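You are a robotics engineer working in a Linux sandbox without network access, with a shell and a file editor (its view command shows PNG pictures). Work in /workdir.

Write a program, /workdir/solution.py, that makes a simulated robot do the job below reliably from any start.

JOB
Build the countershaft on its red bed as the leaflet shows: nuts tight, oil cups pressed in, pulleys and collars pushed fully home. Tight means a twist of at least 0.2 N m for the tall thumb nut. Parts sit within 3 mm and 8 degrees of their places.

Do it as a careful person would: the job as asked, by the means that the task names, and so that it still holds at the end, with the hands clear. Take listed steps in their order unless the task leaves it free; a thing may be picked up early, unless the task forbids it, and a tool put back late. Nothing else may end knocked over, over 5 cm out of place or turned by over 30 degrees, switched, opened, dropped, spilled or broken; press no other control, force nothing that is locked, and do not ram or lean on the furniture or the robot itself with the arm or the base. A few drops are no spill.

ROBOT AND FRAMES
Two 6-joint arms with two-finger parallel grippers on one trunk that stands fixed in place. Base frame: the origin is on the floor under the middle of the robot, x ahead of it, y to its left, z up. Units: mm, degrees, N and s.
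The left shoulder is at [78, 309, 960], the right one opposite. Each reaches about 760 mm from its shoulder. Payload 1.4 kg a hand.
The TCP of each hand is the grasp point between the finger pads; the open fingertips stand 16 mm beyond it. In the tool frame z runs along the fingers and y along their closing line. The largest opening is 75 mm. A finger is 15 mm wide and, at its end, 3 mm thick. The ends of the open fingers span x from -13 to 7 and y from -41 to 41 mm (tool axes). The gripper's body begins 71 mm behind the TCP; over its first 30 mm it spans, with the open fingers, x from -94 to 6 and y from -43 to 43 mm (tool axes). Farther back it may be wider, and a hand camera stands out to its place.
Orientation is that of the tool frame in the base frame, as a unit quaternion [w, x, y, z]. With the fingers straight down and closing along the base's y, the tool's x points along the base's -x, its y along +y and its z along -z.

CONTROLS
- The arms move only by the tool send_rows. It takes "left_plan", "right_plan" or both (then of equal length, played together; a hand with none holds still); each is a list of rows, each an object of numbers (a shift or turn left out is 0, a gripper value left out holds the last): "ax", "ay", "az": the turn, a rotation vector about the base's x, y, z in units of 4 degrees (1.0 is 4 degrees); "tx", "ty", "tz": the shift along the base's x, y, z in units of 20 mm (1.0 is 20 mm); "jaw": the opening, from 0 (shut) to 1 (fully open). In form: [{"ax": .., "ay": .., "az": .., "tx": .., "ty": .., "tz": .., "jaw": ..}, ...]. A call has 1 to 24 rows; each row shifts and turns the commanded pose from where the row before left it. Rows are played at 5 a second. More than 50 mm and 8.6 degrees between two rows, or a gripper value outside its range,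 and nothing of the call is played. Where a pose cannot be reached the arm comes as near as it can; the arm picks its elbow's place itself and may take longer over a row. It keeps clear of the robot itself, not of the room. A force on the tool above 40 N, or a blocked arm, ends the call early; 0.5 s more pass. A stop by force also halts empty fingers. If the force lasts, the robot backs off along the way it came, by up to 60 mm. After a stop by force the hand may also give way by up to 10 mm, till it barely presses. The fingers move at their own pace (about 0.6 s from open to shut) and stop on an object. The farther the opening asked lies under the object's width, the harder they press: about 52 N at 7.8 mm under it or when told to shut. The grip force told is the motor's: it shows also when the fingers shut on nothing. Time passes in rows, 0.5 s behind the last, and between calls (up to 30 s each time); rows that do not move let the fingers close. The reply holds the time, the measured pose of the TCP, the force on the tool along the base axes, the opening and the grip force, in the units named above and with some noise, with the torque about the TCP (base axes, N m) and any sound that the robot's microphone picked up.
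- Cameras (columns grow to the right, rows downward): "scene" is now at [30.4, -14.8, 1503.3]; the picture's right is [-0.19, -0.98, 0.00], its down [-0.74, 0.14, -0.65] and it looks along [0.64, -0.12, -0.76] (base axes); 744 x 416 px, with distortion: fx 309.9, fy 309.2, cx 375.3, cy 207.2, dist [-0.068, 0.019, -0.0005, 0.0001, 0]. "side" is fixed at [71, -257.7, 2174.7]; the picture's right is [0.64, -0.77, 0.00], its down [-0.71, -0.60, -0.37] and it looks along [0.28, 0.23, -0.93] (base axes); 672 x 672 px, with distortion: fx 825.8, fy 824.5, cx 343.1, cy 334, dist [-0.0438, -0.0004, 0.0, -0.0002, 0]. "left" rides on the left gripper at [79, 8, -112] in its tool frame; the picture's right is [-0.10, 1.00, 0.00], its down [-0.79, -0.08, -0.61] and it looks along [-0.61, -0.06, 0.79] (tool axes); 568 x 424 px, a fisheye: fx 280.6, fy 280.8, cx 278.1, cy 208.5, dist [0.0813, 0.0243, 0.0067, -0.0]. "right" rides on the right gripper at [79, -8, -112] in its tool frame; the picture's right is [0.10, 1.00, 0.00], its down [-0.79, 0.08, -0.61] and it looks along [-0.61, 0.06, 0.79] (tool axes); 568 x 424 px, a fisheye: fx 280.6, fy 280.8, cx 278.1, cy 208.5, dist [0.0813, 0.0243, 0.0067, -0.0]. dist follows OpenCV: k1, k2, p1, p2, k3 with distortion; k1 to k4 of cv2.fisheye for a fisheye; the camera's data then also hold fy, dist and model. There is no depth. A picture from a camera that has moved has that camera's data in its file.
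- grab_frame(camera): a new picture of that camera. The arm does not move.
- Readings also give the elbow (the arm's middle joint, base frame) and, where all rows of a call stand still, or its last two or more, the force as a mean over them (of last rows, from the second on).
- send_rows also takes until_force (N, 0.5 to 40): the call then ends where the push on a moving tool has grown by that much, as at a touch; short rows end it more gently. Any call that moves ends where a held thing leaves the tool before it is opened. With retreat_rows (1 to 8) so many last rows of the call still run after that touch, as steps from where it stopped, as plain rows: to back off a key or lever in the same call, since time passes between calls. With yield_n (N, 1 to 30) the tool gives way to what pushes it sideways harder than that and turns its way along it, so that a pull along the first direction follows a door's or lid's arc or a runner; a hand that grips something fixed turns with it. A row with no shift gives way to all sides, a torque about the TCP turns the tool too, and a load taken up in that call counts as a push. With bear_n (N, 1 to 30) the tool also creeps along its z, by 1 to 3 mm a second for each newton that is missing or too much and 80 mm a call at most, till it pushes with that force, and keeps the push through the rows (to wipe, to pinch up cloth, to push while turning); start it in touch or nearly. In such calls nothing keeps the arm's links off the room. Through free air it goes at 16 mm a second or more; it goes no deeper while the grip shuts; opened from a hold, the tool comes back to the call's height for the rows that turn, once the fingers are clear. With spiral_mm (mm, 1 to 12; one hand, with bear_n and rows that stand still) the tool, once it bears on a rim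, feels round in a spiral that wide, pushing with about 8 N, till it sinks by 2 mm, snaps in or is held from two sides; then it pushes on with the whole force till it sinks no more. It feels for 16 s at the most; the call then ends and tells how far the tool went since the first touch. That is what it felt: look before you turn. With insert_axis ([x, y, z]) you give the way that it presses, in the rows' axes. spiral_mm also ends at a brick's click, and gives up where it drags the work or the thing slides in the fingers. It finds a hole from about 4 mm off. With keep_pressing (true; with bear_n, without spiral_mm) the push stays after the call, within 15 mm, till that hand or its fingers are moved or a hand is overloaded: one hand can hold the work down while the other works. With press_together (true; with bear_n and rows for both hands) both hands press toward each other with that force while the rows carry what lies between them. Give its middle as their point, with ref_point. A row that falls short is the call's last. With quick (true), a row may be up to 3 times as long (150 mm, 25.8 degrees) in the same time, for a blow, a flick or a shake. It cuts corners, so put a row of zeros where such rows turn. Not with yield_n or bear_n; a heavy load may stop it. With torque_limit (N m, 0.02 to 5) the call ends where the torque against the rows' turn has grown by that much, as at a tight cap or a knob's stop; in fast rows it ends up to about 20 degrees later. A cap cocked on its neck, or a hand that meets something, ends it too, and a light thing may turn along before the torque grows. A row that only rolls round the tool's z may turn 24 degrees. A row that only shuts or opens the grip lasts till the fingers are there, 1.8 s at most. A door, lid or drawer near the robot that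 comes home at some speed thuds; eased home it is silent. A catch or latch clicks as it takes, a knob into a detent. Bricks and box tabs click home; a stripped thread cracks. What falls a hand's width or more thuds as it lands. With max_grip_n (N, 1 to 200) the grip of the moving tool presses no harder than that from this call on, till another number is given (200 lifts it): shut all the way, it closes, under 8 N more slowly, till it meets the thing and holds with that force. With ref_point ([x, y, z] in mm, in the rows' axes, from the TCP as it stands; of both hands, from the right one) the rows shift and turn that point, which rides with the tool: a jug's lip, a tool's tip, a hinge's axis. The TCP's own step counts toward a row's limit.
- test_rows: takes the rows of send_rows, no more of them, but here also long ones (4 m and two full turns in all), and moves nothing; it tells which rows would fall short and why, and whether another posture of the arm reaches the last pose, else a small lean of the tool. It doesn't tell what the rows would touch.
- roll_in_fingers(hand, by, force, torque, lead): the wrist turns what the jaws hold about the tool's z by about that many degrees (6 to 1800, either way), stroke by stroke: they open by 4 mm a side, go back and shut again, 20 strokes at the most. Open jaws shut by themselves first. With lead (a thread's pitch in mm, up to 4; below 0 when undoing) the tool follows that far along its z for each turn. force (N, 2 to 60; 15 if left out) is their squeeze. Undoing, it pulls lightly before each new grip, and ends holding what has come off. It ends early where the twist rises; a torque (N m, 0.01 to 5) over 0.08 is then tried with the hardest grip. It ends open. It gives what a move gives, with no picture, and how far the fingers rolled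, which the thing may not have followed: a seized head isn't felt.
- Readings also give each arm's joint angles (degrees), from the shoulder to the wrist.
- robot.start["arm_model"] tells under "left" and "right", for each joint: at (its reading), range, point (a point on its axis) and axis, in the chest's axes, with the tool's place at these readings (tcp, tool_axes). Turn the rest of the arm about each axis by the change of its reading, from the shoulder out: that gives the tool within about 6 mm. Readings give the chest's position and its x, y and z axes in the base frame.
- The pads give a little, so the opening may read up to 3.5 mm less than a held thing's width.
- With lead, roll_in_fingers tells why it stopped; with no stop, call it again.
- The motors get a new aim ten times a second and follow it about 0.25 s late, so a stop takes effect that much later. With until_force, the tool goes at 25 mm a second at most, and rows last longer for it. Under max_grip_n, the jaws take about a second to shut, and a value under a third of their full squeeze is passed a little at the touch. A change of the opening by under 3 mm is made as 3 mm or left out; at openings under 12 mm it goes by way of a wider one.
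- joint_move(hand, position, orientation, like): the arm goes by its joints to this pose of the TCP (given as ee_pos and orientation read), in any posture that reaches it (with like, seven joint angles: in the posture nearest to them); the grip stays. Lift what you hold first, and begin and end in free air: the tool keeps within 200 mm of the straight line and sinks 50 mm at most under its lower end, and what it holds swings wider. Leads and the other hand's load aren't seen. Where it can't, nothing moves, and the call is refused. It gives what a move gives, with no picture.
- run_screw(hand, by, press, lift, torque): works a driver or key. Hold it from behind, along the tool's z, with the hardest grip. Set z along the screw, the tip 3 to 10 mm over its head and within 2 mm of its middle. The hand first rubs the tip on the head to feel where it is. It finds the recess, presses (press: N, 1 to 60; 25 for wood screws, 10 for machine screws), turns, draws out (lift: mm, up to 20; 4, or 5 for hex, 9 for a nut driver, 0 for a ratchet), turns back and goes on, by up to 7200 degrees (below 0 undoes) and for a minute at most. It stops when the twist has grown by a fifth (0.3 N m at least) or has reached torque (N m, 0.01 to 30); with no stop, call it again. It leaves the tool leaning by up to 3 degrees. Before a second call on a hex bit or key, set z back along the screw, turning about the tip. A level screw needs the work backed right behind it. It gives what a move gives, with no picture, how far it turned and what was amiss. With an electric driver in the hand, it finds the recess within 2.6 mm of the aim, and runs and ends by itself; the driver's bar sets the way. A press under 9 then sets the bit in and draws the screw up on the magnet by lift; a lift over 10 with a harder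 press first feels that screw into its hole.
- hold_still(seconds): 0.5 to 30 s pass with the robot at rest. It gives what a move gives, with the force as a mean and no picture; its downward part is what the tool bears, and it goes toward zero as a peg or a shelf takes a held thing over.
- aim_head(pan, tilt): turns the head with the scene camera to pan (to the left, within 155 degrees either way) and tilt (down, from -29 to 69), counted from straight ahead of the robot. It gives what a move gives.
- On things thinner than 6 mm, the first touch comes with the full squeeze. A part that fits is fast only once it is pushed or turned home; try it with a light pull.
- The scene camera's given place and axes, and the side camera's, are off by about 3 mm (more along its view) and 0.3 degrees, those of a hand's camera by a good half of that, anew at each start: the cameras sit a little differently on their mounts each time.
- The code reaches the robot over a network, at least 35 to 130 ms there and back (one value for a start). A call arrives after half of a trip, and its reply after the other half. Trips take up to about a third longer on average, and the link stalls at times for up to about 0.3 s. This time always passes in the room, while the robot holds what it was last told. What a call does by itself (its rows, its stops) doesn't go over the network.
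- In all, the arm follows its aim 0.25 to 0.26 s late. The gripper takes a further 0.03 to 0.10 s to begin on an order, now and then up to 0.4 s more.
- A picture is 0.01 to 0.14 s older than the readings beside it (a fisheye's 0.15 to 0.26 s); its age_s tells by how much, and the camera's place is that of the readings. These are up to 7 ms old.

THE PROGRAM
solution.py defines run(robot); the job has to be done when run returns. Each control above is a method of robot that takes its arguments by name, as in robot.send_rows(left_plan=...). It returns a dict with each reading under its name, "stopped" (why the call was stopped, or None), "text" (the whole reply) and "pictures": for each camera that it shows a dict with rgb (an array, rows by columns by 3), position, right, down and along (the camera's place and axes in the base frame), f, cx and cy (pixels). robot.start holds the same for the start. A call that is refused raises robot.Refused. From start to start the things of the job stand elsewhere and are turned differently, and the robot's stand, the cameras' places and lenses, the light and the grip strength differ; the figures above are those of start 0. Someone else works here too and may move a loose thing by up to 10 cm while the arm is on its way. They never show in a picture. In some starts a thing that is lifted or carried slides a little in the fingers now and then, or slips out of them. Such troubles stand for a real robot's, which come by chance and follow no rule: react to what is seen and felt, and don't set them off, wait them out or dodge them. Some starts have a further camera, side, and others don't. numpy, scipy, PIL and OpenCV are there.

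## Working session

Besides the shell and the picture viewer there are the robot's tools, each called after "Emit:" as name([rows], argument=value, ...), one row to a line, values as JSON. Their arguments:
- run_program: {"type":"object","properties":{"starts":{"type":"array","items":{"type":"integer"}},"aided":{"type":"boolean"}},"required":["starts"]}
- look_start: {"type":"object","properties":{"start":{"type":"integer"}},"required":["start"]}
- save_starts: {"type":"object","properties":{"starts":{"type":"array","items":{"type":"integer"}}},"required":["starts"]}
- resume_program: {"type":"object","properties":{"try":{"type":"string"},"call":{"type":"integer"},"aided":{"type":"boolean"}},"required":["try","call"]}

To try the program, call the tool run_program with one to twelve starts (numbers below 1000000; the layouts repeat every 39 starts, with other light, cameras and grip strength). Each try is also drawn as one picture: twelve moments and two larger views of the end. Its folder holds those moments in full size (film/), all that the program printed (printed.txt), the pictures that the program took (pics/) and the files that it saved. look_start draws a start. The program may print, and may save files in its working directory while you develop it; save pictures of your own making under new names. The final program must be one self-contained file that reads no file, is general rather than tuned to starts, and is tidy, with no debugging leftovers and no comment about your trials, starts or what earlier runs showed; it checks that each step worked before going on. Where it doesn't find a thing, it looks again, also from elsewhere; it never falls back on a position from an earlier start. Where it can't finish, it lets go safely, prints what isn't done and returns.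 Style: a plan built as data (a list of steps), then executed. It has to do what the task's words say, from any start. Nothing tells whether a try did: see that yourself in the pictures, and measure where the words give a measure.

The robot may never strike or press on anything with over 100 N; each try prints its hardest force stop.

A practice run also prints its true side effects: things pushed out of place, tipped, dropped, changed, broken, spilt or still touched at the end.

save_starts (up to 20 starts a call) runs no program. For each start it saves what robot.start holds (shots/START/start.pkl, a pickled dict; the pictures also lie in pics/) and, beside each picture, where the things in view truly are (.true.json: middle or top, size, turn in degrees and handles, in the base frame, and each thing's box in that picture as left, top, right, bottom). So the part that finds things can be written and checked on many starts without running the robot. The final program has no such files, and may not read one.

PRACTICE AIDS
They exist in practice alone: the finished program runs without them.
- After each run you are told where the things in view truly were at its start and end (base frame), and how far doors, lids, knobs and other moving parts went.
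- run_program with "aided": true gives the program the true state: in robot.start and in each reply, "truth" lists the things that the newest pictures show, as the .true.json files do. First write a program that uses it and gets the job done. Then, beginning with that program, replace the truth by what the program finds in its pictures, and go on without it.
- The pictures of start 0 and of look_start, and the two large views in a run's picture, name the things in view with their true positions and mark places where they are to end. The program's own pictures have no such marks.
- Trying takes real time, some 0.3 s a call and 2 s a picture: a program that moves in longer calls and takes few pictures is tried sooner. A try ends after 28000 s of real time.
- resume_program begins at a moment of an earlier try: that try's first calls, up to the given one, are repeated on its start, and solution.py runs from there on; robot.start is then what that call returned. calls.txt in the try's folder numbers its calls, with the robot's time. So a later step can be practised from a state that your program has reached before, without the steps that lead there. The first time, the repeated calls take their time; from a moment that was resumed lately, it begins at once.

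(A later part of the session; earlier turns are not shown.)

```bash
cd /workdir && cat src/a_math.py src/b_shapes.py
```

```text
"""Builds the countershaft on its bed.

Lengths are in mm, angles in degrees, forces in N. A pose is a 4 x 4 matrix. In the frame of the
bed and of every part, y runs along the shaft and z points up.
"""
import collections
import copy
import functools
import itertools

import cv2
import numpy as np
from scipy import ndimage
from scipy.spatial.transform import Rotation

SIDES = {'left': 1, 'right': -1}
UP = np.array([0., 0, 1])
NEVER = -np.inf


class Trouble(Exception):
    """A step did not come out as it should."""


# ---------------------------------------------------------------- poses

def pose(place=(0, 0, 0), axes=None):
    T = np.eye(4)
    T[:3, 3] = place
    if axes is not None:
        T[:3, :3] = axes
    return T


def shift(x=0., y=0., z=0.):
    return pose((x, y, z))


def turn(x=0., y=0., z=0.):
    return pose(axes=cv2.Rodrigues(np.radians([x, y, z]).astype(float))[0])


def twist(six):
    return shift(*six[:3]) @ turn(*six[3:])


def untwist(T):
    return np.r_[T[:3, 3], Rotation.from_matrix(T[:3, :3]).as_rotvec(degrees=True)]


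def inv(T):
    return pose(-T[:3, :3].T @ T[:3, 3], T[:3, :3].T)


def rigid(T):
    """A pose without the shear that rounding leaves in it."""
    U, _, V = np.linalg.svd(T[:3, :3])
    return pose(T[:3, 3], U @ V)


def apply(T, points):
    return np.asarray(points, float) @ T[..., :3, :3].swapaxes(-1, -2) + (T[:, None, :3, 3] if T.ndim > 2 else T[:3, 3])


def gap(A, B):
    """The shift and turn from pose A to pose B, along the base's axes."""
    return np.r_[B[:3, 3] - A[:3, 3], untwist(B @ inv(A))[3:]]


def apart(A, B):
    """How far two poses differ, with a degree counted as 3 mm."""
    return norm(gap(A, B) * np.repeat([1, 3], 3))


def moved(T, six):
    return pose(T[:3, 3] + six[:3], turn(*six[3:])[:3, :3] @ T[:3, :3])


def heading(T):
    return np.degrees(np.arctan2(-T[0, 1], T[1, 1]))


def aim(tilt, yaw=0., roll=0.):
    """Tool axes: the fingers lean by tilt from straight down toward the direction yaw."""
    return turn(z=yaw) @ turn(y=180 - tilt) @ turn(z=roll)


def norm(v):
    return np.linalg.norm(v, axis=-1)


def unit(v):
    return v / (norm(v)[..., None] + 1e-12)


def grid(*values):
    """Every combination of the values, one to a row."""
    return np.stack(np.meshgrid(*values, indexing='ij'), -1).reshape(-1, len(values)).astype(float)


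def angle_between(A, B):
    return np.degrees(np.arccos(np.clip(((A * B)[..., :3, :3].sum((-1, -2)) - 1) / 2, -1, 1)))


class Chain:
    """The joints of one arm."""
    JOINTS = [0, 1, 3, 4, 5, 6]

    def __init__(self, start, hand):
        model = start['arm_model'][hand]
        chest = rigid(pose(start['chest position'], np.transpose(start['chest axes'])))
        self.rest, self.limits, axes, points = (
            np.array(model[key], float)[self.JOINTS] for key in ('at', 'range', 'axis', 'point'))
        self.limits[2, 0] = 16  # the elbow is never straightened
        self.axes = unit(axes @ chest[:3, :3].T)
        self.points = apply(chest, points)
        self.tool = chest @ rigid(pose(model['tcp'], np.transpose(model['tool_axes'])))

    def bent(self, flaws):
        """This chain with its joints' zeros, its base's place and turn, and its tool's place off by flaws."""
        other, base = copy.copy(self), shift(*self.points[0]) @ twist(flaws[6:12]) @ shift(*-self.points[0])
        other.rest, other.tool = self.rest - flaws[:6], base @ self.tool @ shift(*flaws[12:])
        other.axes, other.points = self.axes @ base[:3, :3].T, apply(base, self.points)
        return other

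    def rates(self, q):
        """The tool's shift and turn for a unit of each flaw."""
        T, J = self.forward(q)
        base = np.eye(6)
        base[:3, 3:] = np.radians(np.cross(np.eye(3), T[:3, 3] - self.points[0])).T
        return np.hstack([J, base, np.eye(6, 3) @ T[:3, :3]])

    def forward(self, q):
        """The tool's pose, and its shift and turn for a degree of each joint."""
        T, axes, points = np.eye(4), np.empty((6, 3)), np.empty((6, 3))
        for k in range(6):
            axes[k], points[k] = T[:3, :3] @ self.axes[k], apply(T, self.points[k])
            R = cv2.Rodrigues(self.axes[k] * np.radians(q[k] - self.rest[k]))[0]
            T = T @ pose(self.points[k] - R @ self.points[k], R)
        T = T @ self.tool
        return T, np.vstack([np.radians(np.cross(axes, T[:3, 3] - points)).T, axes.T])

    def at(self, q):
        return self.forward(q)[0]

    def angles(self, goals):
        """Joint angles for an array of poses, to about a degree. Out of reach, the elbow's is 0."""
        mirror = np.where([1, 0, 0, 0, 1, 1], -np.sign(self.axes[0, 2]), 1)
        down, side, _, _, fore, roll = self.axes * mirror[:, None]
        base = inv(pose(self.points[0], np.c_[np.cross(down, side), side, -down]))
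        wrist = self.points[5] + roll * ((self.points[4] - self.points[5]) @ roll)
        shoulder, *links = np.diff(apply(base, [*self.points[:4], wrist]) @ [1, 0, 1j])
        before, after = np.c_[fore, side, np.cross(fore, side)], np.c_[fore, np.cross(roll, fore), roll]
        change = base @ goals.reshape(-1, 4, 4) @ inv(self.tool)
        x, y, z = (change @ [*wrist, 1]).T[:3]
        yaw = np.arctan2(y, x)
        R = (base[:3, :3] @ before).T @ Rotation.from_euler('z', -yaw[:, None]).as_matrix() @ change[:, :3, :3] @ after
        pitch, swing = np.arctan2(R[:, 0, 2], R[:, 2, 2]), np.arcsin(side @ roll) - np.arcsin(R[:, 1, 2].clip(-1, 1))
        span = np.hypot(x, y) + 1j * z - links[2] * np.exp(-1j * pitch) - shoulder
        upper, lower, far = abs(links[0]), abs(links[1]), np.abs(span)
        arm = upper * span / far * np.exp(1j * np.arccos(((upper ** 2 + far ** 2 - lower ** 2) / (2 * upper * far)).clip(-1, 1)))
        first, second = np.angle(links[0] / arm), np.angle(links[1] / (span - arm))
        turns = [-yaw, first, second - first, pitch - second, swing, np.arctan2(R[:, 1, 0], R[:, 1, 1])]
        q = self.rest + mirror * np.degrees(turns).T
        middle = self.limits.mean(1)
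        return ((q - middle + 180) % 360 - 180 + middle).reshape(*goals.shape[:-2], 6)

    def solve(self, goal, q=None, margin=2.5):
        """Exact joint angles for a pose, or for the nearest one that keeps the joints a margin off their ends."""
        low, high = self.limits.T + [[margin], [-margin]]
        q = np.clip(self.angles(goal) if q is None else q, low, high)
        for _ in range(40):
            T, J = self.forward(q)
            for _ in range(3):
                step = np.linalg.solve(J.T @ J + .002 * np.eye(6), J.T @ gap(T, goal))
                J = J * np.where(step < 0, q > low, q < high)
            size = np.abs(step).max()
            q = np.clip(q + step * 20 / max(size, 20), low, high)
            if size < .003:
                break
        return q

    def room(self, q):
        """How far the nearest joint is from its end."""
        return np.minimum(q - self.limits[:, 0], self.limits[:, 1] - q).min(-1)

    def ease(self, goals):
        """How well poses are reached: 0 if with room to spare, less if barely, NEVER if not."""
        q = self.angles(goals)
        spare = np.minimum(self.room(q) - 14, (q[..., 2] - 50) * .4)
        return np.where(spare > -10, np.minimum(spare, 0) / 3, NEVER)


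# ---------------------------------------------------------------- shapes of the parts

def arc(r, start, end, count, centre=(0, 0)):
    a = np.radians(np.linspace(start, end, count))
    return np.c_[r * np.cos(a), r * np.sin(a)] + centre


def circle(r, centre=(0, 0)):
    return arc(r * 1.0015, 0, 360, 41, centre)[:-1]


class Slab:
    """An outline with holes, drawn out along y or z. Shading counts by `matt` for its edges."""

    def __init__(self, axis, low, high, outline, holes=(), top=None, rims=(True, True), matt=1.):
        self.order = [0, 1, 2] if axis == 'z' else [0, 2, 1]
        self.low, self.high, self.rims, self.matt = low, high, rims, matt
        self.loops, corners, inner = [], [], []
        for k, lower in enumerate([outline, *holes]):
            lower = np.asarray(lower, float)
            upper = lower if top is None or k else top
            after = np.roll(lower, -1, 0)
            if ((lower[:, 0] * after[:, 1] - lower[:, 1] * after[:, 0]).sum() > 0) != (k == 0):
                lower, upper = lower[::-1], upper[::-1]
            self.loops.append(lower)
            corners.append(np.c_[np.vstack([lower, upper]), np.repeat([low, high], len(lower))][:, self.order])
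            mid = (lower + upper) / 2 if high - low > 2.5 else min(lower, upper, key=lambda a: np.ptp(a[:, 0]))
            out = unit(np.roll(mid, -1, 0) - mid)[:, ::-1] * [1, -1]
            both = out + np.roll(out, 1, 0)
            inner.append(mid - .15 * both / np.maximum((both * out).sum(1), .3)[:, None])
        self.corners = np.vstack(corners)
        self.starts = np.vstack(inner)
        self.sides = np.vstack([np.roll(loop, -1, 0) - loop for loop in inner])
        self.box = np.r_[self.starts.min(0), low + .12], np.r_[self.starts.max(0), high - .12]

    def faces(self, T):
        """The corners of those outer faces that are not upright at the pose T."""
        lower, upper = apply(T, self.corners[:2 * len(self.loops[0])]).reshape(2, -1, 3)
        lean = abs(T[2, self.order.index(2)])
        sides = np.stack([lower, upper, np.roll(upper, -1, 0), np.roll(lower, -1, 0)], 1)
        return [lower, upper] * int(lean > .2) + list(sides) * int(lean < .98)

    def hides(self, eye, points):
        eye = eye[self.order]
        rays = points[:, self.order] - eye
        rays[np.abs(rays) < 1e-9] = 1e-9
        a, b = (self.box[0] - eye) / rays, (self.box[1] - eye) / rays
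        enter, leave = np.maximum(np.minimum(a, b), 0), np.minimum(np.maximum(a, b), 1)
        hidden = enter.max(1) < leave.min(1)
        if hidden.any():
            ray, w, side = rays[hidden], self.starts - eye[:2], self.sides
            cross = ray[:, :1] * side[:, 1] - ray[:, 1:2] * side[:, 0] + 1e-12
            t = (w[:, 0] * side[:, 1] - w[:, 1] * side[:, 0]) / cross
            u = (w[:, 0] * ray[:, 1:2] - w[:, 1] * ray[:, :1]) / cross
            hit = (u >= 0) & (u < 1) & (t > enter[hidden, 2:])
            hidden[hidden] = (hit & (t < leave[hidden, 2:])).any(1) | (hit.sum(1) % 2 == 1)
        return hidden


class Shape:
    """A solid made of slabs, with the edges that a camera would see."""

    def __init__(self, slabs):
        self.slabs = slabs
        self.corners = np.vstack([s.corners for s in slabs])
        self.matt = np.concatenate([np.full(len(s.corners), s.matt) for s in slabs])
        sharp, smooth, first = [], [], 0
        for slab in slabs:
            for k, loop in enumerate(slab.loops):
                n = len(loop)
                here = first + np.arange(n)
                after, before = np.roll(here, -1), np.roll(here, 1)
                along = unit(np.roll(loop, -1, 0) - loop)
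                soft = (along * np.roll(along, 1, 0)).sum(1) > .95
                for end, level in enumerate((slab.low, slab.high)):
                    goes_on = k and any(len(s.loops) > 1 and (s.high, s.low)[end] == level for s in slabs)
                    if slab.rims[end] and not goes_on:
                        sharp += zip(here + end * n, after + end * n)
                sharp += zip(here[~soft], here[~soft] + n)
                if k == 0:
                    smooth += zip(here[soft], here[soft] + n, before[soft], after[soft])
                first += 2 * n
        once = {tuple(np.round((self.corners[a] + self.corners[b]) * 10)): (a, b) for a, b in sharp}
        self.sharp = np.array(list(once.values()))
        self.smooth = np.array(smooth, int).reshape(-1, 4)
        self.centre = (self.corners.min(0) + self.corners.max(0)) / 2
        self.radius = norm(self.corners - self.centre).max()

    def edges(self, eye):
        a, b, before, after = (self.corners[self.smooth[:, k]] for k in range(4))
        across = np.cross(b - a, eye - a)
        grazed = ((before - a) * across).sum(1) * ((after - a) * across).sum(1) > 0
        return np.vstack([self.sharp, self.smooth[grazed, :2]])

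    def hides(self, eye, points):
        rays = points - eye
        t = np.clip(rays @ (self.centre - eye) / (rays * rays).sum(1), 0, 1)
        near = norm(eye + t[:, None] * rays - self.centre) < self.radius
        if near.any():
            near[near] = np.any([slab.hides(eye, points[near]) for slab in self.slabs], 0)
        return near

    def field(self):
        """The corner of a grid of 1 mm round the solid, and the distance to the solid in each cell."""
        low = np.floor(self.corners.min(0)) - 16
        empty = np.ones(np.ptp(self.corners, axis=0).astype(int) + 34, bool)
        for slab in self.slabs:
            cells, corner = empty.transpose(slab.order), low[slab.order]
            cut = np.zeros(cells.shape[1::-1], np.uint8)
            cv2.fillPoly(cut, [np.round(loop - corner[:2]).astype(np.int32) for loop in slab.loops], 1)
            cells[cut.T > 0, round(slab.low - corner[2]):round(slab.high - corner[2]) + 1] = False
        return low, ndimage.distance_transform_edt(empty).astype(np.float32)

    def distance(self, points):
        low, cells = self.field
        index = np.clip(points - low + .5, 0, np.array(cells.shape) - 1).astype(int)
        return cells[index[..., 0], index[..., 1], index[..., 2]]


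def block(x0, x1, y0, y1, top):
    return Slab('z', 0, top, [(x0, y0), (x1, y0), (x1, y1), (x0, y1)])


def lathe(axis, profile, bore=None, centre=(0, 0), **looks):
    holes = [circle(bore, centre)] if bore else []
    return [Slab(axis, h0, h1, circle(r0, centre), holes, circle(r1, centre), **looks)
            for (h0, r0), (h1, r1) in zip(profile, profile[1:]) if h1 > h0]


def wheel(half_profile, bore=None, **looks):
    return lathe('y', [(-h, r) for h, r in half_profile[::-1]] + half_profile, bore, **looks)


BENCH, BENCH_EDGE = 740., 365.
PEDESTAL, AXIS, STUD, STUD_TOP = 55., 66., 30., 92.
EAR, CAP_TOP, NUT_TOP, CUP_TOP = 12., 26., 29.1, 31.
SHOULDER, SHAFT_END = 73.4, 124.


def bed_slabs():
    side = np.vstack([[(-45.9, 15.5), (45.9, 15.5), (41.25, 65.9)], arc(14.2, 0, -180, 17, (0, 65.9)), [(-41.25, 65.9)]])
    slabs = [block(-54.4, 54.4, -84.7, 84.7, 15.5)]
    for y in (-PEDESTAL, PEDESTAL):
        slabs.append(Slab('y', y - 13.95, y + 13.95, side))
        for x in (-STUD, STUD):
            slabs += lathe('z', [(AXIS, 3.7), (91.2, 3.7)], centre=(x, y), rims=(True, False), matt=.12)
            slabs += lathe('z', [(91.2, 3), (91.9, 3)], centre=(x, y), rims=(False, True))
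    return slabs


def cap_slabs():
    right = [(41, 0), (41, EAR), (20.5, EAR), (13.25, 25.9)]
    side = np.vstack([right, [(-x, z) for x, z in right[::-1]], arc(14.4, 180, 0, 17)])
    holes = [(-STUD, EAR, 4.4), (STUD, EAR, 4.4), (0, 25.9, 3.15)]
    return [Slab('y', -13.95, 13.95, side)] + [
        Slab('z', z - .01, z, circle(r, (x, 0)), rims=(False, True)) for x, z, r in holes]


def shell_slabs():
    def half(outer, inner):
        return np.vstack([arc(outer, 0, -180, 19), arc(inner, -180, 0, 19)])
    return [Slab('y', -17.4, -14.55, half(17.5, 10.2), rims=(True, False)),
            Slab('y', -14.55, 14.55, half(13.9, 10.2), rims=(False, False), matt=.5),
            Slab('y', 14.55, 17.4, half(17.5, 10.2), rims=(False, True))] + [
        Slab('y', y - .005, y + .005, half(17.5, 13.9), rims=(True, False)) for y in (-14.55, 14.55)]


SHAPES = {kind: Shape(slabs) for kind, slabs in {
    'bed': bed_slabs(),
    'cap': cap_slabs(),
    'shell': shell_slabs(),
    'shaft': wheel([(36.35, 12), (36.35, 9.85), (73.3, 9.85), (73.3, 7.85), (123, 7.85)], matt=.15),
    'nut': lathe('z', [(0, 7.2), (17.1, 7.2), (17.1, 12.3), (NUT_TOP, 12.3)], 4.3),
    'oil cup': lathe('z', [(0, 3), (6.7, 3), (6.7, 5), (12.5, 5), (12.5, 7.95), (26.8, 8.05)], rims=(True, False), matt=.5)
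    + lathe('z', [(26.8, 8.5), (29.6, 8.5)], rims=(False, False), matt=.5)
    + lathe('z', [(29.6, 8.5), (30.6, 7.6)], rims=(False, True), matt=.5),
    'spacer': wheel([(4.7, 12.95)], 8.1),
    'collar': wheel([(6, 15.2)], 8.2),
    'vee pulley': wheel([(3.15, 19.25), (6.45, 28.75), (9.75, 28.75)], 8.3),
    'flanged pulley': wheel([(12.2, 21.7), (12.2, 26.65), (14.7, 26.65)], 10),
    'blocks': [block(6 * a, 14 * a, -10, 10, 11) for a in (-1, 1)],
    'peg': lathe('z', [(0, 3.5), (8, 3.5)]),
    'socket': lathe('z', [(0, 8), (8, 8)]),
    'chocks': [block(-15, 15, -9, 9, 5.4)],
    'tray': [block(-139.65, 139.65, -104.55, 104.55, 11.5)],
    'rest': [block(-29.6, 29.6, -99.55, 99.55, 11.4)] + [
        block(4.6 * a, 15.8 * a, 50.3 * b, 62.9 * b, 26.6) for a in (-1, 1) for b in (-1, 1)],
}.items()}
```

```bash
cd /workdir && cat src/c_vision.py src/d_arm.py
```

```text
# ---------------------------------------------------------------- fitting shapes to pictures

MATERIALS = {  # against the bench's top, in logarithms: red over green, green over blue, brightness; their spreads
    'green': ((.03, -.02, .03), (.07, .06, .35)),
    'wood': ((.39, .08, .05), (.05, .05, .35)),
    'red': ((.95, -.03, -.35), (.18, .08, .45)),
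    'bronze': ((.62, .37, -.04), (.1, .13, .4)),
    'brass': ((.5, .64, -.2), (.09, .18, .35)),
    'black': ((.28, -.13, -.8), (.07, .08, .35)),
    'steel': ((.26, -.1, .15), (.06, .08, .35)),
}


class Thing:
    """Something with a shape and a pose. `match` tells how well its edges agreed when it was refined."""

    def __init__(self, kind, T, slack=0, holder=None):
        self.kind, self.shape, self.T, self.holder = kind, SHAPES[kind], T, holder
        self.match, self.snapped = 0., False
        self.loosen(slack)

    def loosen(self, slack, frame=None):
        """Lets fits shift and turn the thing by about so much, along the axes of a frame or of the base."""
        self.T, self.slack = rigid(self.T), np.zeros(6) + slack
        self.pivot = rigid(inv(self.T) @ (pose(self.middle) if frame is None else frame))

    def after(self, change):
        """A copy that is shifted and turned along those axes."""
        other = copy.copy(self)
        other.T = self.T @ self.pivot @ twist(change) @ inv(self.pivot)
        return other

    @property
    def middle(self):
        return apply(self.T, self.shape.centre)


class Picture:
    GAMMA = 2.2

    def __init__(self, shot, rows=None):
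        self.rgb = shot['rgb'][:rows].astype(np.float32)
        self.T = rigid(pose(shot['position'], np.c_[shot['right'], shot['down'], shot['along']]))
        self.focal = np.array([shot['f'], shot.get('fy', shot['f'])])
        self.middle = np.array([shot['cx'], shot['cy']])
        self.dist = np.r_[shot.get('dist', []), np.zeros(5)][:5]
        self.fisheye = shot.get('model') == 'fisheye'
        self.light = cv2.GaussianBlur(128 * (self.rgb / 128) ** self.GAMMA, (0, 0), .6)
        self.free = np.zeros(self.rgb.shape[:2], bool)
        self.free[4:-4, 4:-4] = True
        self.maps, self.match = {}, 0.

    def project(self, points):
        k = self.dist
        if self.fisheye:
            r = norm(points[:, :2]) + 1e-9
            angle = np.minimum(np.arctan2(r, points[:, 2]), 1.4)
            flat = points[:, :2] * (angle * np.polyval([k[3], k[2], k[1], k[0], 1], angle ** 2) / r)[:, None]
        else:
            x, y = (points[:, :2] / np.maximum(points[:, 2:], 1)).T
            q = np.minimum(x * x + y * y, 3)
            gain = np.polyval([k[4], k[1], k[0], 1], q)
            flat = np.c_[x * gain + 2 * k[2] * x * y + k[3] * (q + 2 * x * x),
                         y * gain + 2 * k[3] * x * y + k[2] * (q + 2 * y * y)]
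        return flat * self.focal + self.middle

    def cells(self, pixels):
        """Rows and columns of the nearest pixels."""
        return tuple(np.clip(pixels[..., k] + .5, 0, self.free.shape[1 - k] - 1).astype(int) for k in (1, 0))

    def spots(self, points):
        return self.cells(self.project(apply(inv(self.T), points)))

    def solid(self, thing):
        return thing.shape, inv(self.T) @ thing.T

    def cover(self, clouds):
        """Marks the pixels within the hull of each cloud of points."""
        marks = np.zeros(self.free.shape, np.uint8)
        for points in clouds:
            if points[:, 2].min() > 5:
                cv2.fillConvexPoly(marks, cv2.convexHull(np.round(self.project(points)).astype(np.int32)), 1)
        return marks > 0

    def silhouette(self, things):
        return self.cover([apply(M, slab.corners) for shape, M in map(self.solid, things) for slab in shape.slabs])

    def bench(self):
        """Marks the pixels that have the work area behind them."""
        tiles = grid(range(370, 790, 35), range(-470, 560, 35), [BENCH])[:, None] + grid((0, 35), (0, 35), [0])
        return self.cover(apply(inv(self.T), tiles))

    def without(self, marks):
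        other = copy.copy(self)
        other.free = self.free & ~marks
        return other

    def stuff(self, material):
        """For each pixel, how likely it shows a material."""
        if material not in self.maps:
            looks = np.log(cv2.GaussianBlur(self.rgb, (0, 0), .8) + 8) @ [[1, 0, 1 / 3], [-1, 1, 1 / 3], [0, -1, 1 / 3]]
            top = self.spots(grid(range(400, 800, 6), range(-450, 500, 6), [BENCH]))
            top = looks[top][self.free[top]]
            looks -= np.median(top[top[:, 0] <= np.percentile(top[:, 0], 20)], 0)
            odds = {name: (1 + (((looks - mean) / spread) ** 2).sum(2) / 6) ** -4.5 / np.prod(spread)
                    for name, (mean, spread) in MATERIALS.items()}
            total = sum(odds.values()) + 1
            self.maps.update({name: (o / total).astype(np.float32) for name, o in odds.items()})
        return self.maps[material]

    def edges(self, blur):
        """For eight directions, how clearly the colour steps that way."""
        if blur not in self.maps:
            gx, gy = (cv2.Sobel(self.light, cv2.CV_32F, k, 1 - k) / 8 for k in (1, 0))
            maps = np.array([((gx * np.cos(a) + gy * np.sin(a)) ** 2).sum(2) for a in np.arange(8) * np.pi / 8], np.float32)
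            self.maps[blur] = np.array([cv2.GaussianBlur(m, (0, 0), blur) for m in (maps - maps.mean(0)) / (maps.mean(0) + 30)])
        return self.maps[blur]

    def across(self, points, tangents):
        """Pixels of edge points, the edge's normal there, and pixels for a mm of shift."""
        pixels = self.project(points)
        rate = np.stack([self.project(points + .01 * e) - pixels for e in np.eye(3)], 2) / .01
        return pixels, unit(np.einsum('nij,nj->ni', rate, tangents))[:, ::-1] * [-1, 1], rate

    def scan(self, points, tangents, frame, changes, blur):
        """How well edge points lie on the picture's edges after each small shift and turn of a frame they ride on."""
        pixels, normals, rate = self.across(points, tangents)
        way = np.round(np.arctan2(normals[:, 1], normals[:, 0]) * 8 / np.pi).astype(int) % 8
        rates, scores = leverage(points, rate, frame).astype(np.float32), []
        for part in np.array_split(changes, 1 + len(changes) // 1000):
            cells = self.cells(pixels + np.tensordot(part.astype(np.float32), rates, (1, 2)))
            scores.append((self.edges(blur)[(way, *cells)] * self.free[cells]).sum(1))
        return np.concatenate(scores) / (len(points) + 10)

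    def steps(self, pixels, normals, reach, matt):
        """The strongest steps of colour along each normal: their offsets and strengths."""
        offsets = np.arange(-np.ceil(reach) - 1, np.ceil(reach) + 1.01, .5)
        line = pixels[:, None] + offsets[:, None] * normals[:, None]
        profile = sum(cv2.remap(self.light, (line + s * normals[:, None, ::-1] * [-1, 1]).astype(np.float32), None,
                                cv2.INTER_LINEAR, borderMode=cv2.BORDER_REPLICATE) for s in (-1.2, 0, 1.2)) / 3
        slope, level = profile[:, 2:] - profile[:, :-2], norm(profile).mean(1)[:, None] + 10
        step = np.hypot(norm(np.cross(slope, profile[:, 1:-1])) * 2 / level, norm(slope) * matt[:, None])
        step *= (200 / level) ** (1 - 1 / self.GAMMA)
        a, b, c = step[:, :-2], step[:, 1:-1], step[:, 2:]
        peak = np.where((b > a) & (b >= c), b, 0) ** 2
        at = offsets[2:-2] + .25 * np.clip((a - c) / np.minimum(a - 2 * b + c, -1e-6), -1, 1)
        best = np.argsort(-peak, 1)[:, :4]
        return np.take_along_axis(at, best, 1), np.take_along_axis(peak / (peak + 64), best, 1)

    def outline(self, shape, M, blockers=(), spacing=3.):
        """Points, tangents and mattness on the visible edges of a shape whose pose in the camera is M."""
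        edges, corners = shape.edges(inv(M)[:3, 3]), apply(M, shape.corners)
        ends = self.project(corners)[edges]
        lengths = norm(ends[:, 1] - ends[:, 0]) * (corners[edges, 2].max(1) > 5) + 1e-9
        total = np.cumsum(lengths)
        at = np.arange(spacing / 2, total[-1], spacing)
        k = np.searchsorted(total, at)
        a, b = edges[k].T
        tangents = corners[b] - corners[a]
        points = corners[b] - tangents * ((total[k] - at) / lengths[k])[:, None]
        matt = np.where(np.abs(a - b) > 1, shape.matt[a], np.maximum(shape.matt[a], .5))
        clear = self.free[self.cells(self.project(points))] & (points[:, 2] > 10)
        for other, N in [(shape, M), *blockers]:
            if clear.any():
                clear[clear] = ~other.hides(inv(N)[:3, 3], apply(inv(N), points[clear]))
        return points[clear], unit(tangents[clear]), matt[clear]


def leverage(points, rate, frame):
    """Pixels for each shift and turn of a frame that the points ride on."""
    arms = (points - frame[:3, 3])[:, None]
    return np.concatenate([rate @ frame[:3, :3], np.radians(np.cross(arms, rate)) @ frame[:3, :3]], 2)


def snap(rates, offsets, strengths, width, stiffness, drift):
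    """The change that draws samples onto nearby steps of colour, against a prior, and how each matches."""
    change = np.zeros(rates.shape[1])
    for _ in range(6):
        miss = offsets - (rates @ change)[:, None]
        pull = strengths * np.exp(-.5 * (miss / width) ** 2)
        weight = pull.sum(1) + .15
        normal = (rates.T * (1 - .15 / weight)) @ rates + np.diag(stiffness)
        change += np.linalg.solve(normal, rates.T @ ((pull * miss).sum(1) / weight) - stiffness * (change + drift))
    return change, pull.max(1)


def fit(picture, things, blockers, slack, widths=(3, 2, 1.3, .9, .7)):
    """Moves the camera and the things, each within its slack, till the edges agree; tells how well they do."""
    stiffness = 1 / np.maximum(np.concatenate([slack] + [t.slack for t in things]), 1e-3) ** 2
    drift = np.zeros(len(stiffness))
    for stage, width in enumerate(widths):
        solids = [picture.solid(t) for t in things]
        if stage % 2 == 0:
            drawn = solids
            outlines = [picture.outline(*s, [*solids[:k], *solids[k + 1:], *blockers]) for k, s in enumerate(solids)]
            owner = np.repeat(np.arange(len(things)), [len(o[0]) for o in outlines])
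            if not len(owner):
                return 0.
        points = np.vstack([apply(M @ inv(N), o[0]) for (_, M), (_, N), o in zip(solids, drawn, outlines)])
        pixels, normals, rate = picture.across(points, np.vstack([o[1] for o in outlines]))
        rate, rates = normals[:, None] @ rate, np.zeros((len(owner), len(things) + 1, 6))
        rates[:, 0] = -leverage(points, rate, np.eye(4))[:, 0]
        for k, thing in enumerate(things):
            rates[owner == k, k + 1] = leverage(points[owner == k], rate[owner == k], solids[k][1] @ thing.pivot)[:, 0]
        steps = picture.steps(pixels, normals, 2.5 * width, np.concatenate([o[2] for o in outlines]))
        change, match = snap(rates.reshape(len(owner), -1), *steps, width, stiffness, drift)
        drift += change
        picture.T = picture.T @ twist(change[:6])
        for k, thing in enumerate(things):
            thing.T = thing.after(change[6 * k + 6:6 * k + 12]).T
    return match.sum() / (len(match) + 5)


def refine(thing, views, widths=(2, 1.3, .9, .7)):
    """A copy of a thing, moved within its slack till its edges agree with pictures, each with what blocks it there."""
    thing, drift = copy.copy(thing), np.zeros(6)
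    for width in widths:
        samples = []
        for picture, blockers in views:
            shape, M = picture.solid(thing)
            points, tangents, matt = picture.outline(shape, M, blockers)
            if len(points):
                pixels, normals, rate = picture.across(points, tangents)
                samples.append((leverage(points, normals[:, None] @ rate, M @ thing.pivot)[:, 0],
                                *picture.steps(pixels, normals, 2.5 * width, matt)))
        if not samples:
            thing.match = 0.
            break
        change, match = snap(*map(np.concatenate, zip(*samples)), width, 1 / np.maximum(thing.slack, 1e-3) ** 2, drift)
        thing, drift = thing.after(change), drift + change
        thing.match = match.sum() / (len(match) + 5)
    return thing


def seek(picture, guesses, changes, blockers, count=3, blur=1.3):
    """Tries each guess after each of the changes, and gives the best few, refined, the best first."""
    tries = []
    for guess in guesses:
        shape, M = picture.solid(guess)
        scores = picture.scan(*picture.outline(shape, M, blockers, 4)[:2], M @ guess.pivot, changes, blur)
        tries.append((scores.max(), guess.after(changes[scores.argmax()])))
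    best = [refine(thing, [(picture, blockers)]) for _, thing in sorted(tries, key=lambda t: -t[0])[:count]]
    return sorted(best, key=lambda t: -t.match)


def register(picture, things):
    """Brings a camera pose that is far off near enough for fitting."""
    points, tangents, _ = map(np.concatenate, zip(*(picture.outline(*picture.solid(t), spacing=8) for t in things)))
    frozen, start, results = [Thing(t.kind, t.T) for t in things], picture.T, []
    changes = grid([0], [0], (-12, 0, 12), np.arange(-9, 9.1, .5), np.arange(-9, 9.1, .5), (-6, -3, 0, 3, 6))
    scores = picture.scan(points, tangents, np.eye(4), changes, 2)
    for _ in range(3):
        best = changes[scores.argmax()]
        scores[norm((changes - best)[:, 3:5]) < 1.6] = -1
        picture.T = start @ inv(twist(best))
        results.append((fit(picture, frozen, [], (15, 15, 15, 4, 4, 4), (5, 4, 3, 2)), picture.T))
    picture.T = max(results, key=lambda r: r[0])[1]


# ---------------------------------------------------------------- one arm

OPEN, TIP, PAD = 75., 16., 11.
CLEAR_ROWS = 281  # beyond these, a hand's camera sees the gripper's body
ROW = np.repeat([20., 4.], 3)
FINGER = np.array([  # along the tool's z: front edge, thickness, back edge
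    (15.5, 6.5, 2.6, -6.5), (4, 6.5, 4.7, -17.1), (-3, 6.6, 5.8, -21.7), (-12, 6.7, 7.5, -27.4),
    (-25, 7, 12.6, -35.4), (-40, 7, 18.8, -60), (-50, 8, 23, -92), (-70, 8, 28, -94)])


def finger_edges(opening):
    """Points and tangents on the outlines of both fingers, in the tool frame."""
    z, front, thickness, back = FINGER[:5].T
    at, lines = np.linspace(0, 4, 44), []
    for side in (-1, 1):
        for nodes in ((front, side * (opening / 2 + thickness), z), (back, side * opening / 2 + 0 * z, z)):
            lines.append(np.stack([np.interp(at, range(5), n) for n in nodes], 1))
        lines.append(np.array([(6.5, side * (opening / 2 + y), 16) for y in (.6, .7, .8)]))
    return np.vstack(lines), unit(np.vstack([np.gradient(line, axis=0) for line in lines]))


class Arm:
    """A soft arm. Its joints stop short of their orders by friction. `chain` is the arm as it is read and
    ordered, `body` the arm as it truly is, learnt from its camera."""
    STIFFNESS = np.radians([80, 80, 80, 10, 10, 10])
    FRICTION = np.array([.3, 1.1, .7, .5, .42, .42])
    FLEX = np.array([.1, .045, .045, .03, .11, .07])
    PLAY = np.array([.14, 0, 0, 0, .015, .03])
    FLAWS = np.array([0, 1, 0, 0, 0, 0, 0, 0, 0, 0, -.9, 0, .2, .2, -2.7])
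    DOUBT = np.array([.6, .6, .3, 3, 3, 3, 9, 7, 3, .2, .5, .3, .5, .5, 1])
    DRIFT = np.array([.01, .01, .01, .04, .04, .04, .4, .4, .4, 0, 0, 0, 0, 0, 0])

    def __init__(self, robot, hand):
        self.robot, self.hand, self.side = robot, hand, SIDES[hand]
        self.chain = Chain(robot.start, hand)
        self.flaws, self.doubt, self.last_seen = self.FLAWS, np.diag(self.DOUBT ** 2), np.eye(4)
        self.body = self.chain.bent(self.flaws)
        self.snaps, self.trained = 0, False
        self.note(robot.start)
        self.order, self.sent = self.q, self.chain.at(self.q)
        self.lag = np.array([-self.FRICTION, self.FRICTION])
        self.held, self.grip, self.width, self.source, self.load = None, None, 0., None, 0.
        self.find_mount(Picture(robot.start['pictures'][hand]))

    def note(self, reply):
        w, x, y, z = reply[self.hand + '_orientation']
        read = pose(reply[self.hand + '_ee_pos'], Rotation.from_quat([x, y, z, w]).as_matrix())
        q = np.array(reply[self.hand + '_joint angles'])[Chain.JOINTS]
        T, J = self.chain.forward(q)
        trust = np.repeat([.16, .5], 3)
        self.q = q + np.linalg.solve((J.T * trust) @ J + np.eye(6), J.T @ (trust * gap(T, read)))
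        self.opening = reply[self.hand + '_gripper_width']
        self.reply = reply
        self.snaps += reply.get('text', '').count('snap')

    def find_mount(self, picture):
        """Places the camera on the hand by the outlines of the open fingers."""
        M = inv(picture.T) @ self.chain.at(self.q)
        points, tangents = finger_edges(self.opening)
        tangents = tangents @ M[:3, :3].T
        changes = grid(np.arange(-7, 7.1, .5), np.arange(-7, 7.1, .5), (-4, 0, 4), [0], [0], [0])
        M = twist(changes[picture.scan(apply(M, points), tangents, np.eye(4), changes, 1.2).argmax()]) @ M
        for width in (2, 1.5, 1, .7):
            pixels, normals, rate = picture.across(apply(M, points), tangents)
            steps = picture.steps(pixels, normals, 2.5 * width, np.ones(len(points)))
            M = shift(*snap((normals[:, None] @ rate)[:, 0], *steps, width, np.full(3, .2), 0)[0]) @ M
        self.mount = inv(M)

    def view(self):
        """A new picture of the hand's camera: with the fingers ruled out, and with only the gripper's body."""
        picture = Picture(self.robot.grab_frame(camera=self.hand)['pictures'][self.hand], CLEAR_ROWS)
        picture.T = self.tool @ self.mount
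        z, front, thickness, back = FINGER.T
        sections = [np.array([np.c_[x, side * (self.opening / 2 + t), z] for x in (front, back) for t in (0 * z, thickness)])
                    for side in (-1, 1)]
        fingers = picture.cover([apply(inv(self.mount), s[:, k:k + 2].reshape(-1, 3)) for s in sections for k in range(len(z) - 1)])
        return picture.without(ndimage.maximum_filter(fingers, 7)), picture

    @property
    def pads(self):
        """A frame between the pads, with y along their closing line and x level."""
        tool = self.tool
        level = unit(np.cross(tool[:3, 1], UP))
        return pose(apply(tool, (0, 0, PAD)), np.c_[level, tool[:3, 1], np.cross(level, tool[:3, 1])])

    @property
    def carried(self):
        """The pose of the held thing."""
        return self.tool @ self.grip

    @property
    def emptied(self):
        return self.opening < self.width - 4

    @property
    def pull(self):
        """For each joint, which way its motor draws it, from -1 to 1."""
        return np.clip((self.order - self.q - self.sag - self.lag.mean(0)) / (.6 * self.FRICTION), -1, 1)

    @property
    def joints(self):
        """The joints' angles, allowing for their play and give."""
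        return self.q - self.PLAY * self.pull - self.FLEX * (self.order - self.q)

    @property
    def tool(self):
        return self.body.at(self.joints)

    @property
    def sag(self):
        return self.strain(self.load * UP)

    @property
    def eased(self):
        """The order under which the arm bears its load, pushes on nothing and stays where it is."""
        return self.q + self.sag + self.lag.mean(0) + np.array([.7, .3, .3, .3, .6, .6]) * self.FRICTION * self.pull

    def learn(self, tool):
        """Corrects the body by a pose of the tool that was seen."""
        way = min(1, .05 + apart(self.last_seen, tool) / 100)
        doubt, before = self.doubt + way * np.diag(self.DRIFT ** 2), self.flaws
        for _ in range(3):
            rates = self.body.rates(self.joints)
            gain = doubt @ rates.T @ np.linalg.inv(rates @ doubt @ rates.T + np.diag(np.repeat([.03, .01], 3) ** 2))
            self.flaws = before + gain @ (gap(self.tool, tool) + rates @ (self.flaws - before))
            self.body = self.chain.bent(self.flaws)
        self.doubt, self.last_seen = doubt - gain @ rates @ doubt, tool

    def strain(self, force, point=None, torque=(0, 0, 0)):
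        """How far the orders must lead the joints to exert a force at a point."""
        T, J = self.body.forward(self.q)
        moment = np.cross(np.zeros(3) if point is None else point - T[:3, 3], force) / 1000 + torque
        return (np.degrees(J[:3].T @ force) / 1000 + J[3:].T @ moment) / self.STIFFNESS

    def send(self, orders, openings=()):
        """Plays joint orders, one to a row, or more rows where one would be too long."""
        rows = []
        for k, order in enumerate(orders):
            step = gap(self.sent, self.chain.at(order))
            for between in np.linspace(self.order, order, 2 + int(max(norm(step[:3]) / 45, norm(step[3:]) / 8)))[1:]:
                row = np.round(gap(self.sent, self.chain.at(between)) / ROW * 200) / 200
                row *= not np.array_equal(order, self.order)
                self.sent = moved(self.sent, row * ROW)
                rows.append(dict(zip(('tx', 'ty', 'tz', 'ax', 'ay', 'az'), row.tolist())))
                if k < len(openings) and openings[k] is not None:
                    rows[-1]['jaw'] = float(np.clip(openings[k] / OPEN, 0, 1))
            self.order = np.array(order)
        for k in range(0, len(rows), 24):
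            self.note(self.robot.send_rows(**{self.hand + '_plan': rows[k:k + 24]}))
            if self.reply['stopped']:
                why = self.reply['stopped']
                self.jump(self.chain.at(self.q + self.lag.mean(0)))
                raise Trouble(why)
            if self.held and self.emptied:
                raise Trouble(f'the {self.held.kind} has left the fingers')

    def jump(self, T):
        """Goes to a pose in free air by the joints. From then on the order is known exactly."""
        x, y, z, w = Rotation.from_matrix(T[:3, :3]).as_quat()
        self.note(self.robot.joint_move(hand=self.hand, position=T[:3, 3].tolist(), orientation=[w, x, y, z]))
        self.order, self.sent = self.chain.solve(T, self.q, -10), T

    def posture(self, T, near=None):
        """True joint angles for a pose, or for one close to it."""
        q = self.body.solve(T, near)
        if apart(self.body.at(q), T) > 40:
            raise Trouble(f'the {self.hand} arm cannot reach {np.round(T[:3, 3])}')
        return q

    def trace(self, poses):
        """True joint angles from here through the poses."""
        return list(itertools.accumulate(poses, lambda q, T: self.posture(T, q), initial=self.joints))

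    def line(self, goals, pace):
        """Poses along straight lines through the goals, easing in and out."""
        poses = [self.tool, *goals]
        steps = [gap(a, b) for a, b in zip(poses, poses[1:])]
        marks = np.cumsum([0] + [max(norm(s[:3]), 5 * norm(s[3:]), .01) for s in steps])
        share = np.linspace(0, 1, 3 + int(1.3 * marks[-1] / pace))[1:]
        for at in marks[-1] * (share - .12 * np.sin(2 * np.pi * share)):
            k = min(np.searchsorted(marks, at), len(steps)) - 1
            yield moved(poses[k], steps[k] * (at - marks[k]) / (marks[k + 1] - marks[k]))

    def lead(self, path):
        """Orders for a path of true joint angles, allowing for friction, play and load."""
        orders, side, anchor = [], self.pull, path[0]
        for q in path[1:]:
            stirs = np.abs(q - anchor) > .05
            side, anchor = np.where(stirs, np.sign(q - anchor), side), np.where(stirs, q, anchor)
            lag = self.lag.mean(0) + side * (self.lag[1] - self.lag[0]) / 2
            lag += np.degrees(self.chain.forward(q)[1][2]) * self.load / 1000 / self.STIFFNESS
            orders.append(q + self.PLAY * side + (1 + self.FLEX) * lag)
        return orders

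    def move(self, *goals, pace=35., opening=None, free=True):
        path = self.trace(self.line(goals, pace))
        orders = self.lead(path)
        self.send(orders + orders[-1:], [opening])
        if free and apart(self.tool, self.body.at(path[-1])) > 30:
            raise Trouble(f'something is in the way of the {self.hand} arm')
        travel = path[-1] - path[-4:][0]
        for k in np.nonzero(free & (np.abs(travel) > self.FRICTION) & (travel * (path[-1] - path[-2]) > 0))[0]:
            end, limit = int(travel[k] > 0), self.FRICTION[k]
            change = np.clip(self.order[k] - self.q[k] - self.sag[k] - self.lag[end, k], -limit, limit)
            self.lag[[end, 1 - end], k] += [.25 * change, .05 * change]

    def reach(self, goal, point=(0, 0, 0), across=1., upright=2.):
        """Comes to a pose, again and again and ever less exacting, till a point of the tool frame is near enough."""
        extra = np.zeros(6)
        for leeway in np.linspace(.6, 2.6, 21).clip(1):
            miss = gap(self.tool @ shift(*point), goal @ shift(*point)) / leeway
            if norm(miss[:2]) < across and abs(miss[2]) < upright and norm(miss[3:]) < 2:
                return
            start, end = self.trace([goal])
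            order = self.lead([start, end])[0] + extra * np.sign(end - start)
            self.send([order, order])
            stuck = np.abs(self.joints - start) < np.minimum(.3 * np.abs(end - start) - .03, .1)
            extra = np.where(stuck, np.minimum(extra + .15 * self.FRICTION, self.FRICTION), 0)

    def jaws(self, opening):
        self.send([self.eased] * 4, [None, None, None, opening])

    def press(self, force, point, shares=(.25, .5, .75, 1, 1, 1), start=None):
        """Pushes with a point of the hand, rising to the force by shares."""
        start, push = self.order if start is None else start, self.strain(force, point)
        self.send([start + share * push for share in shares])
```

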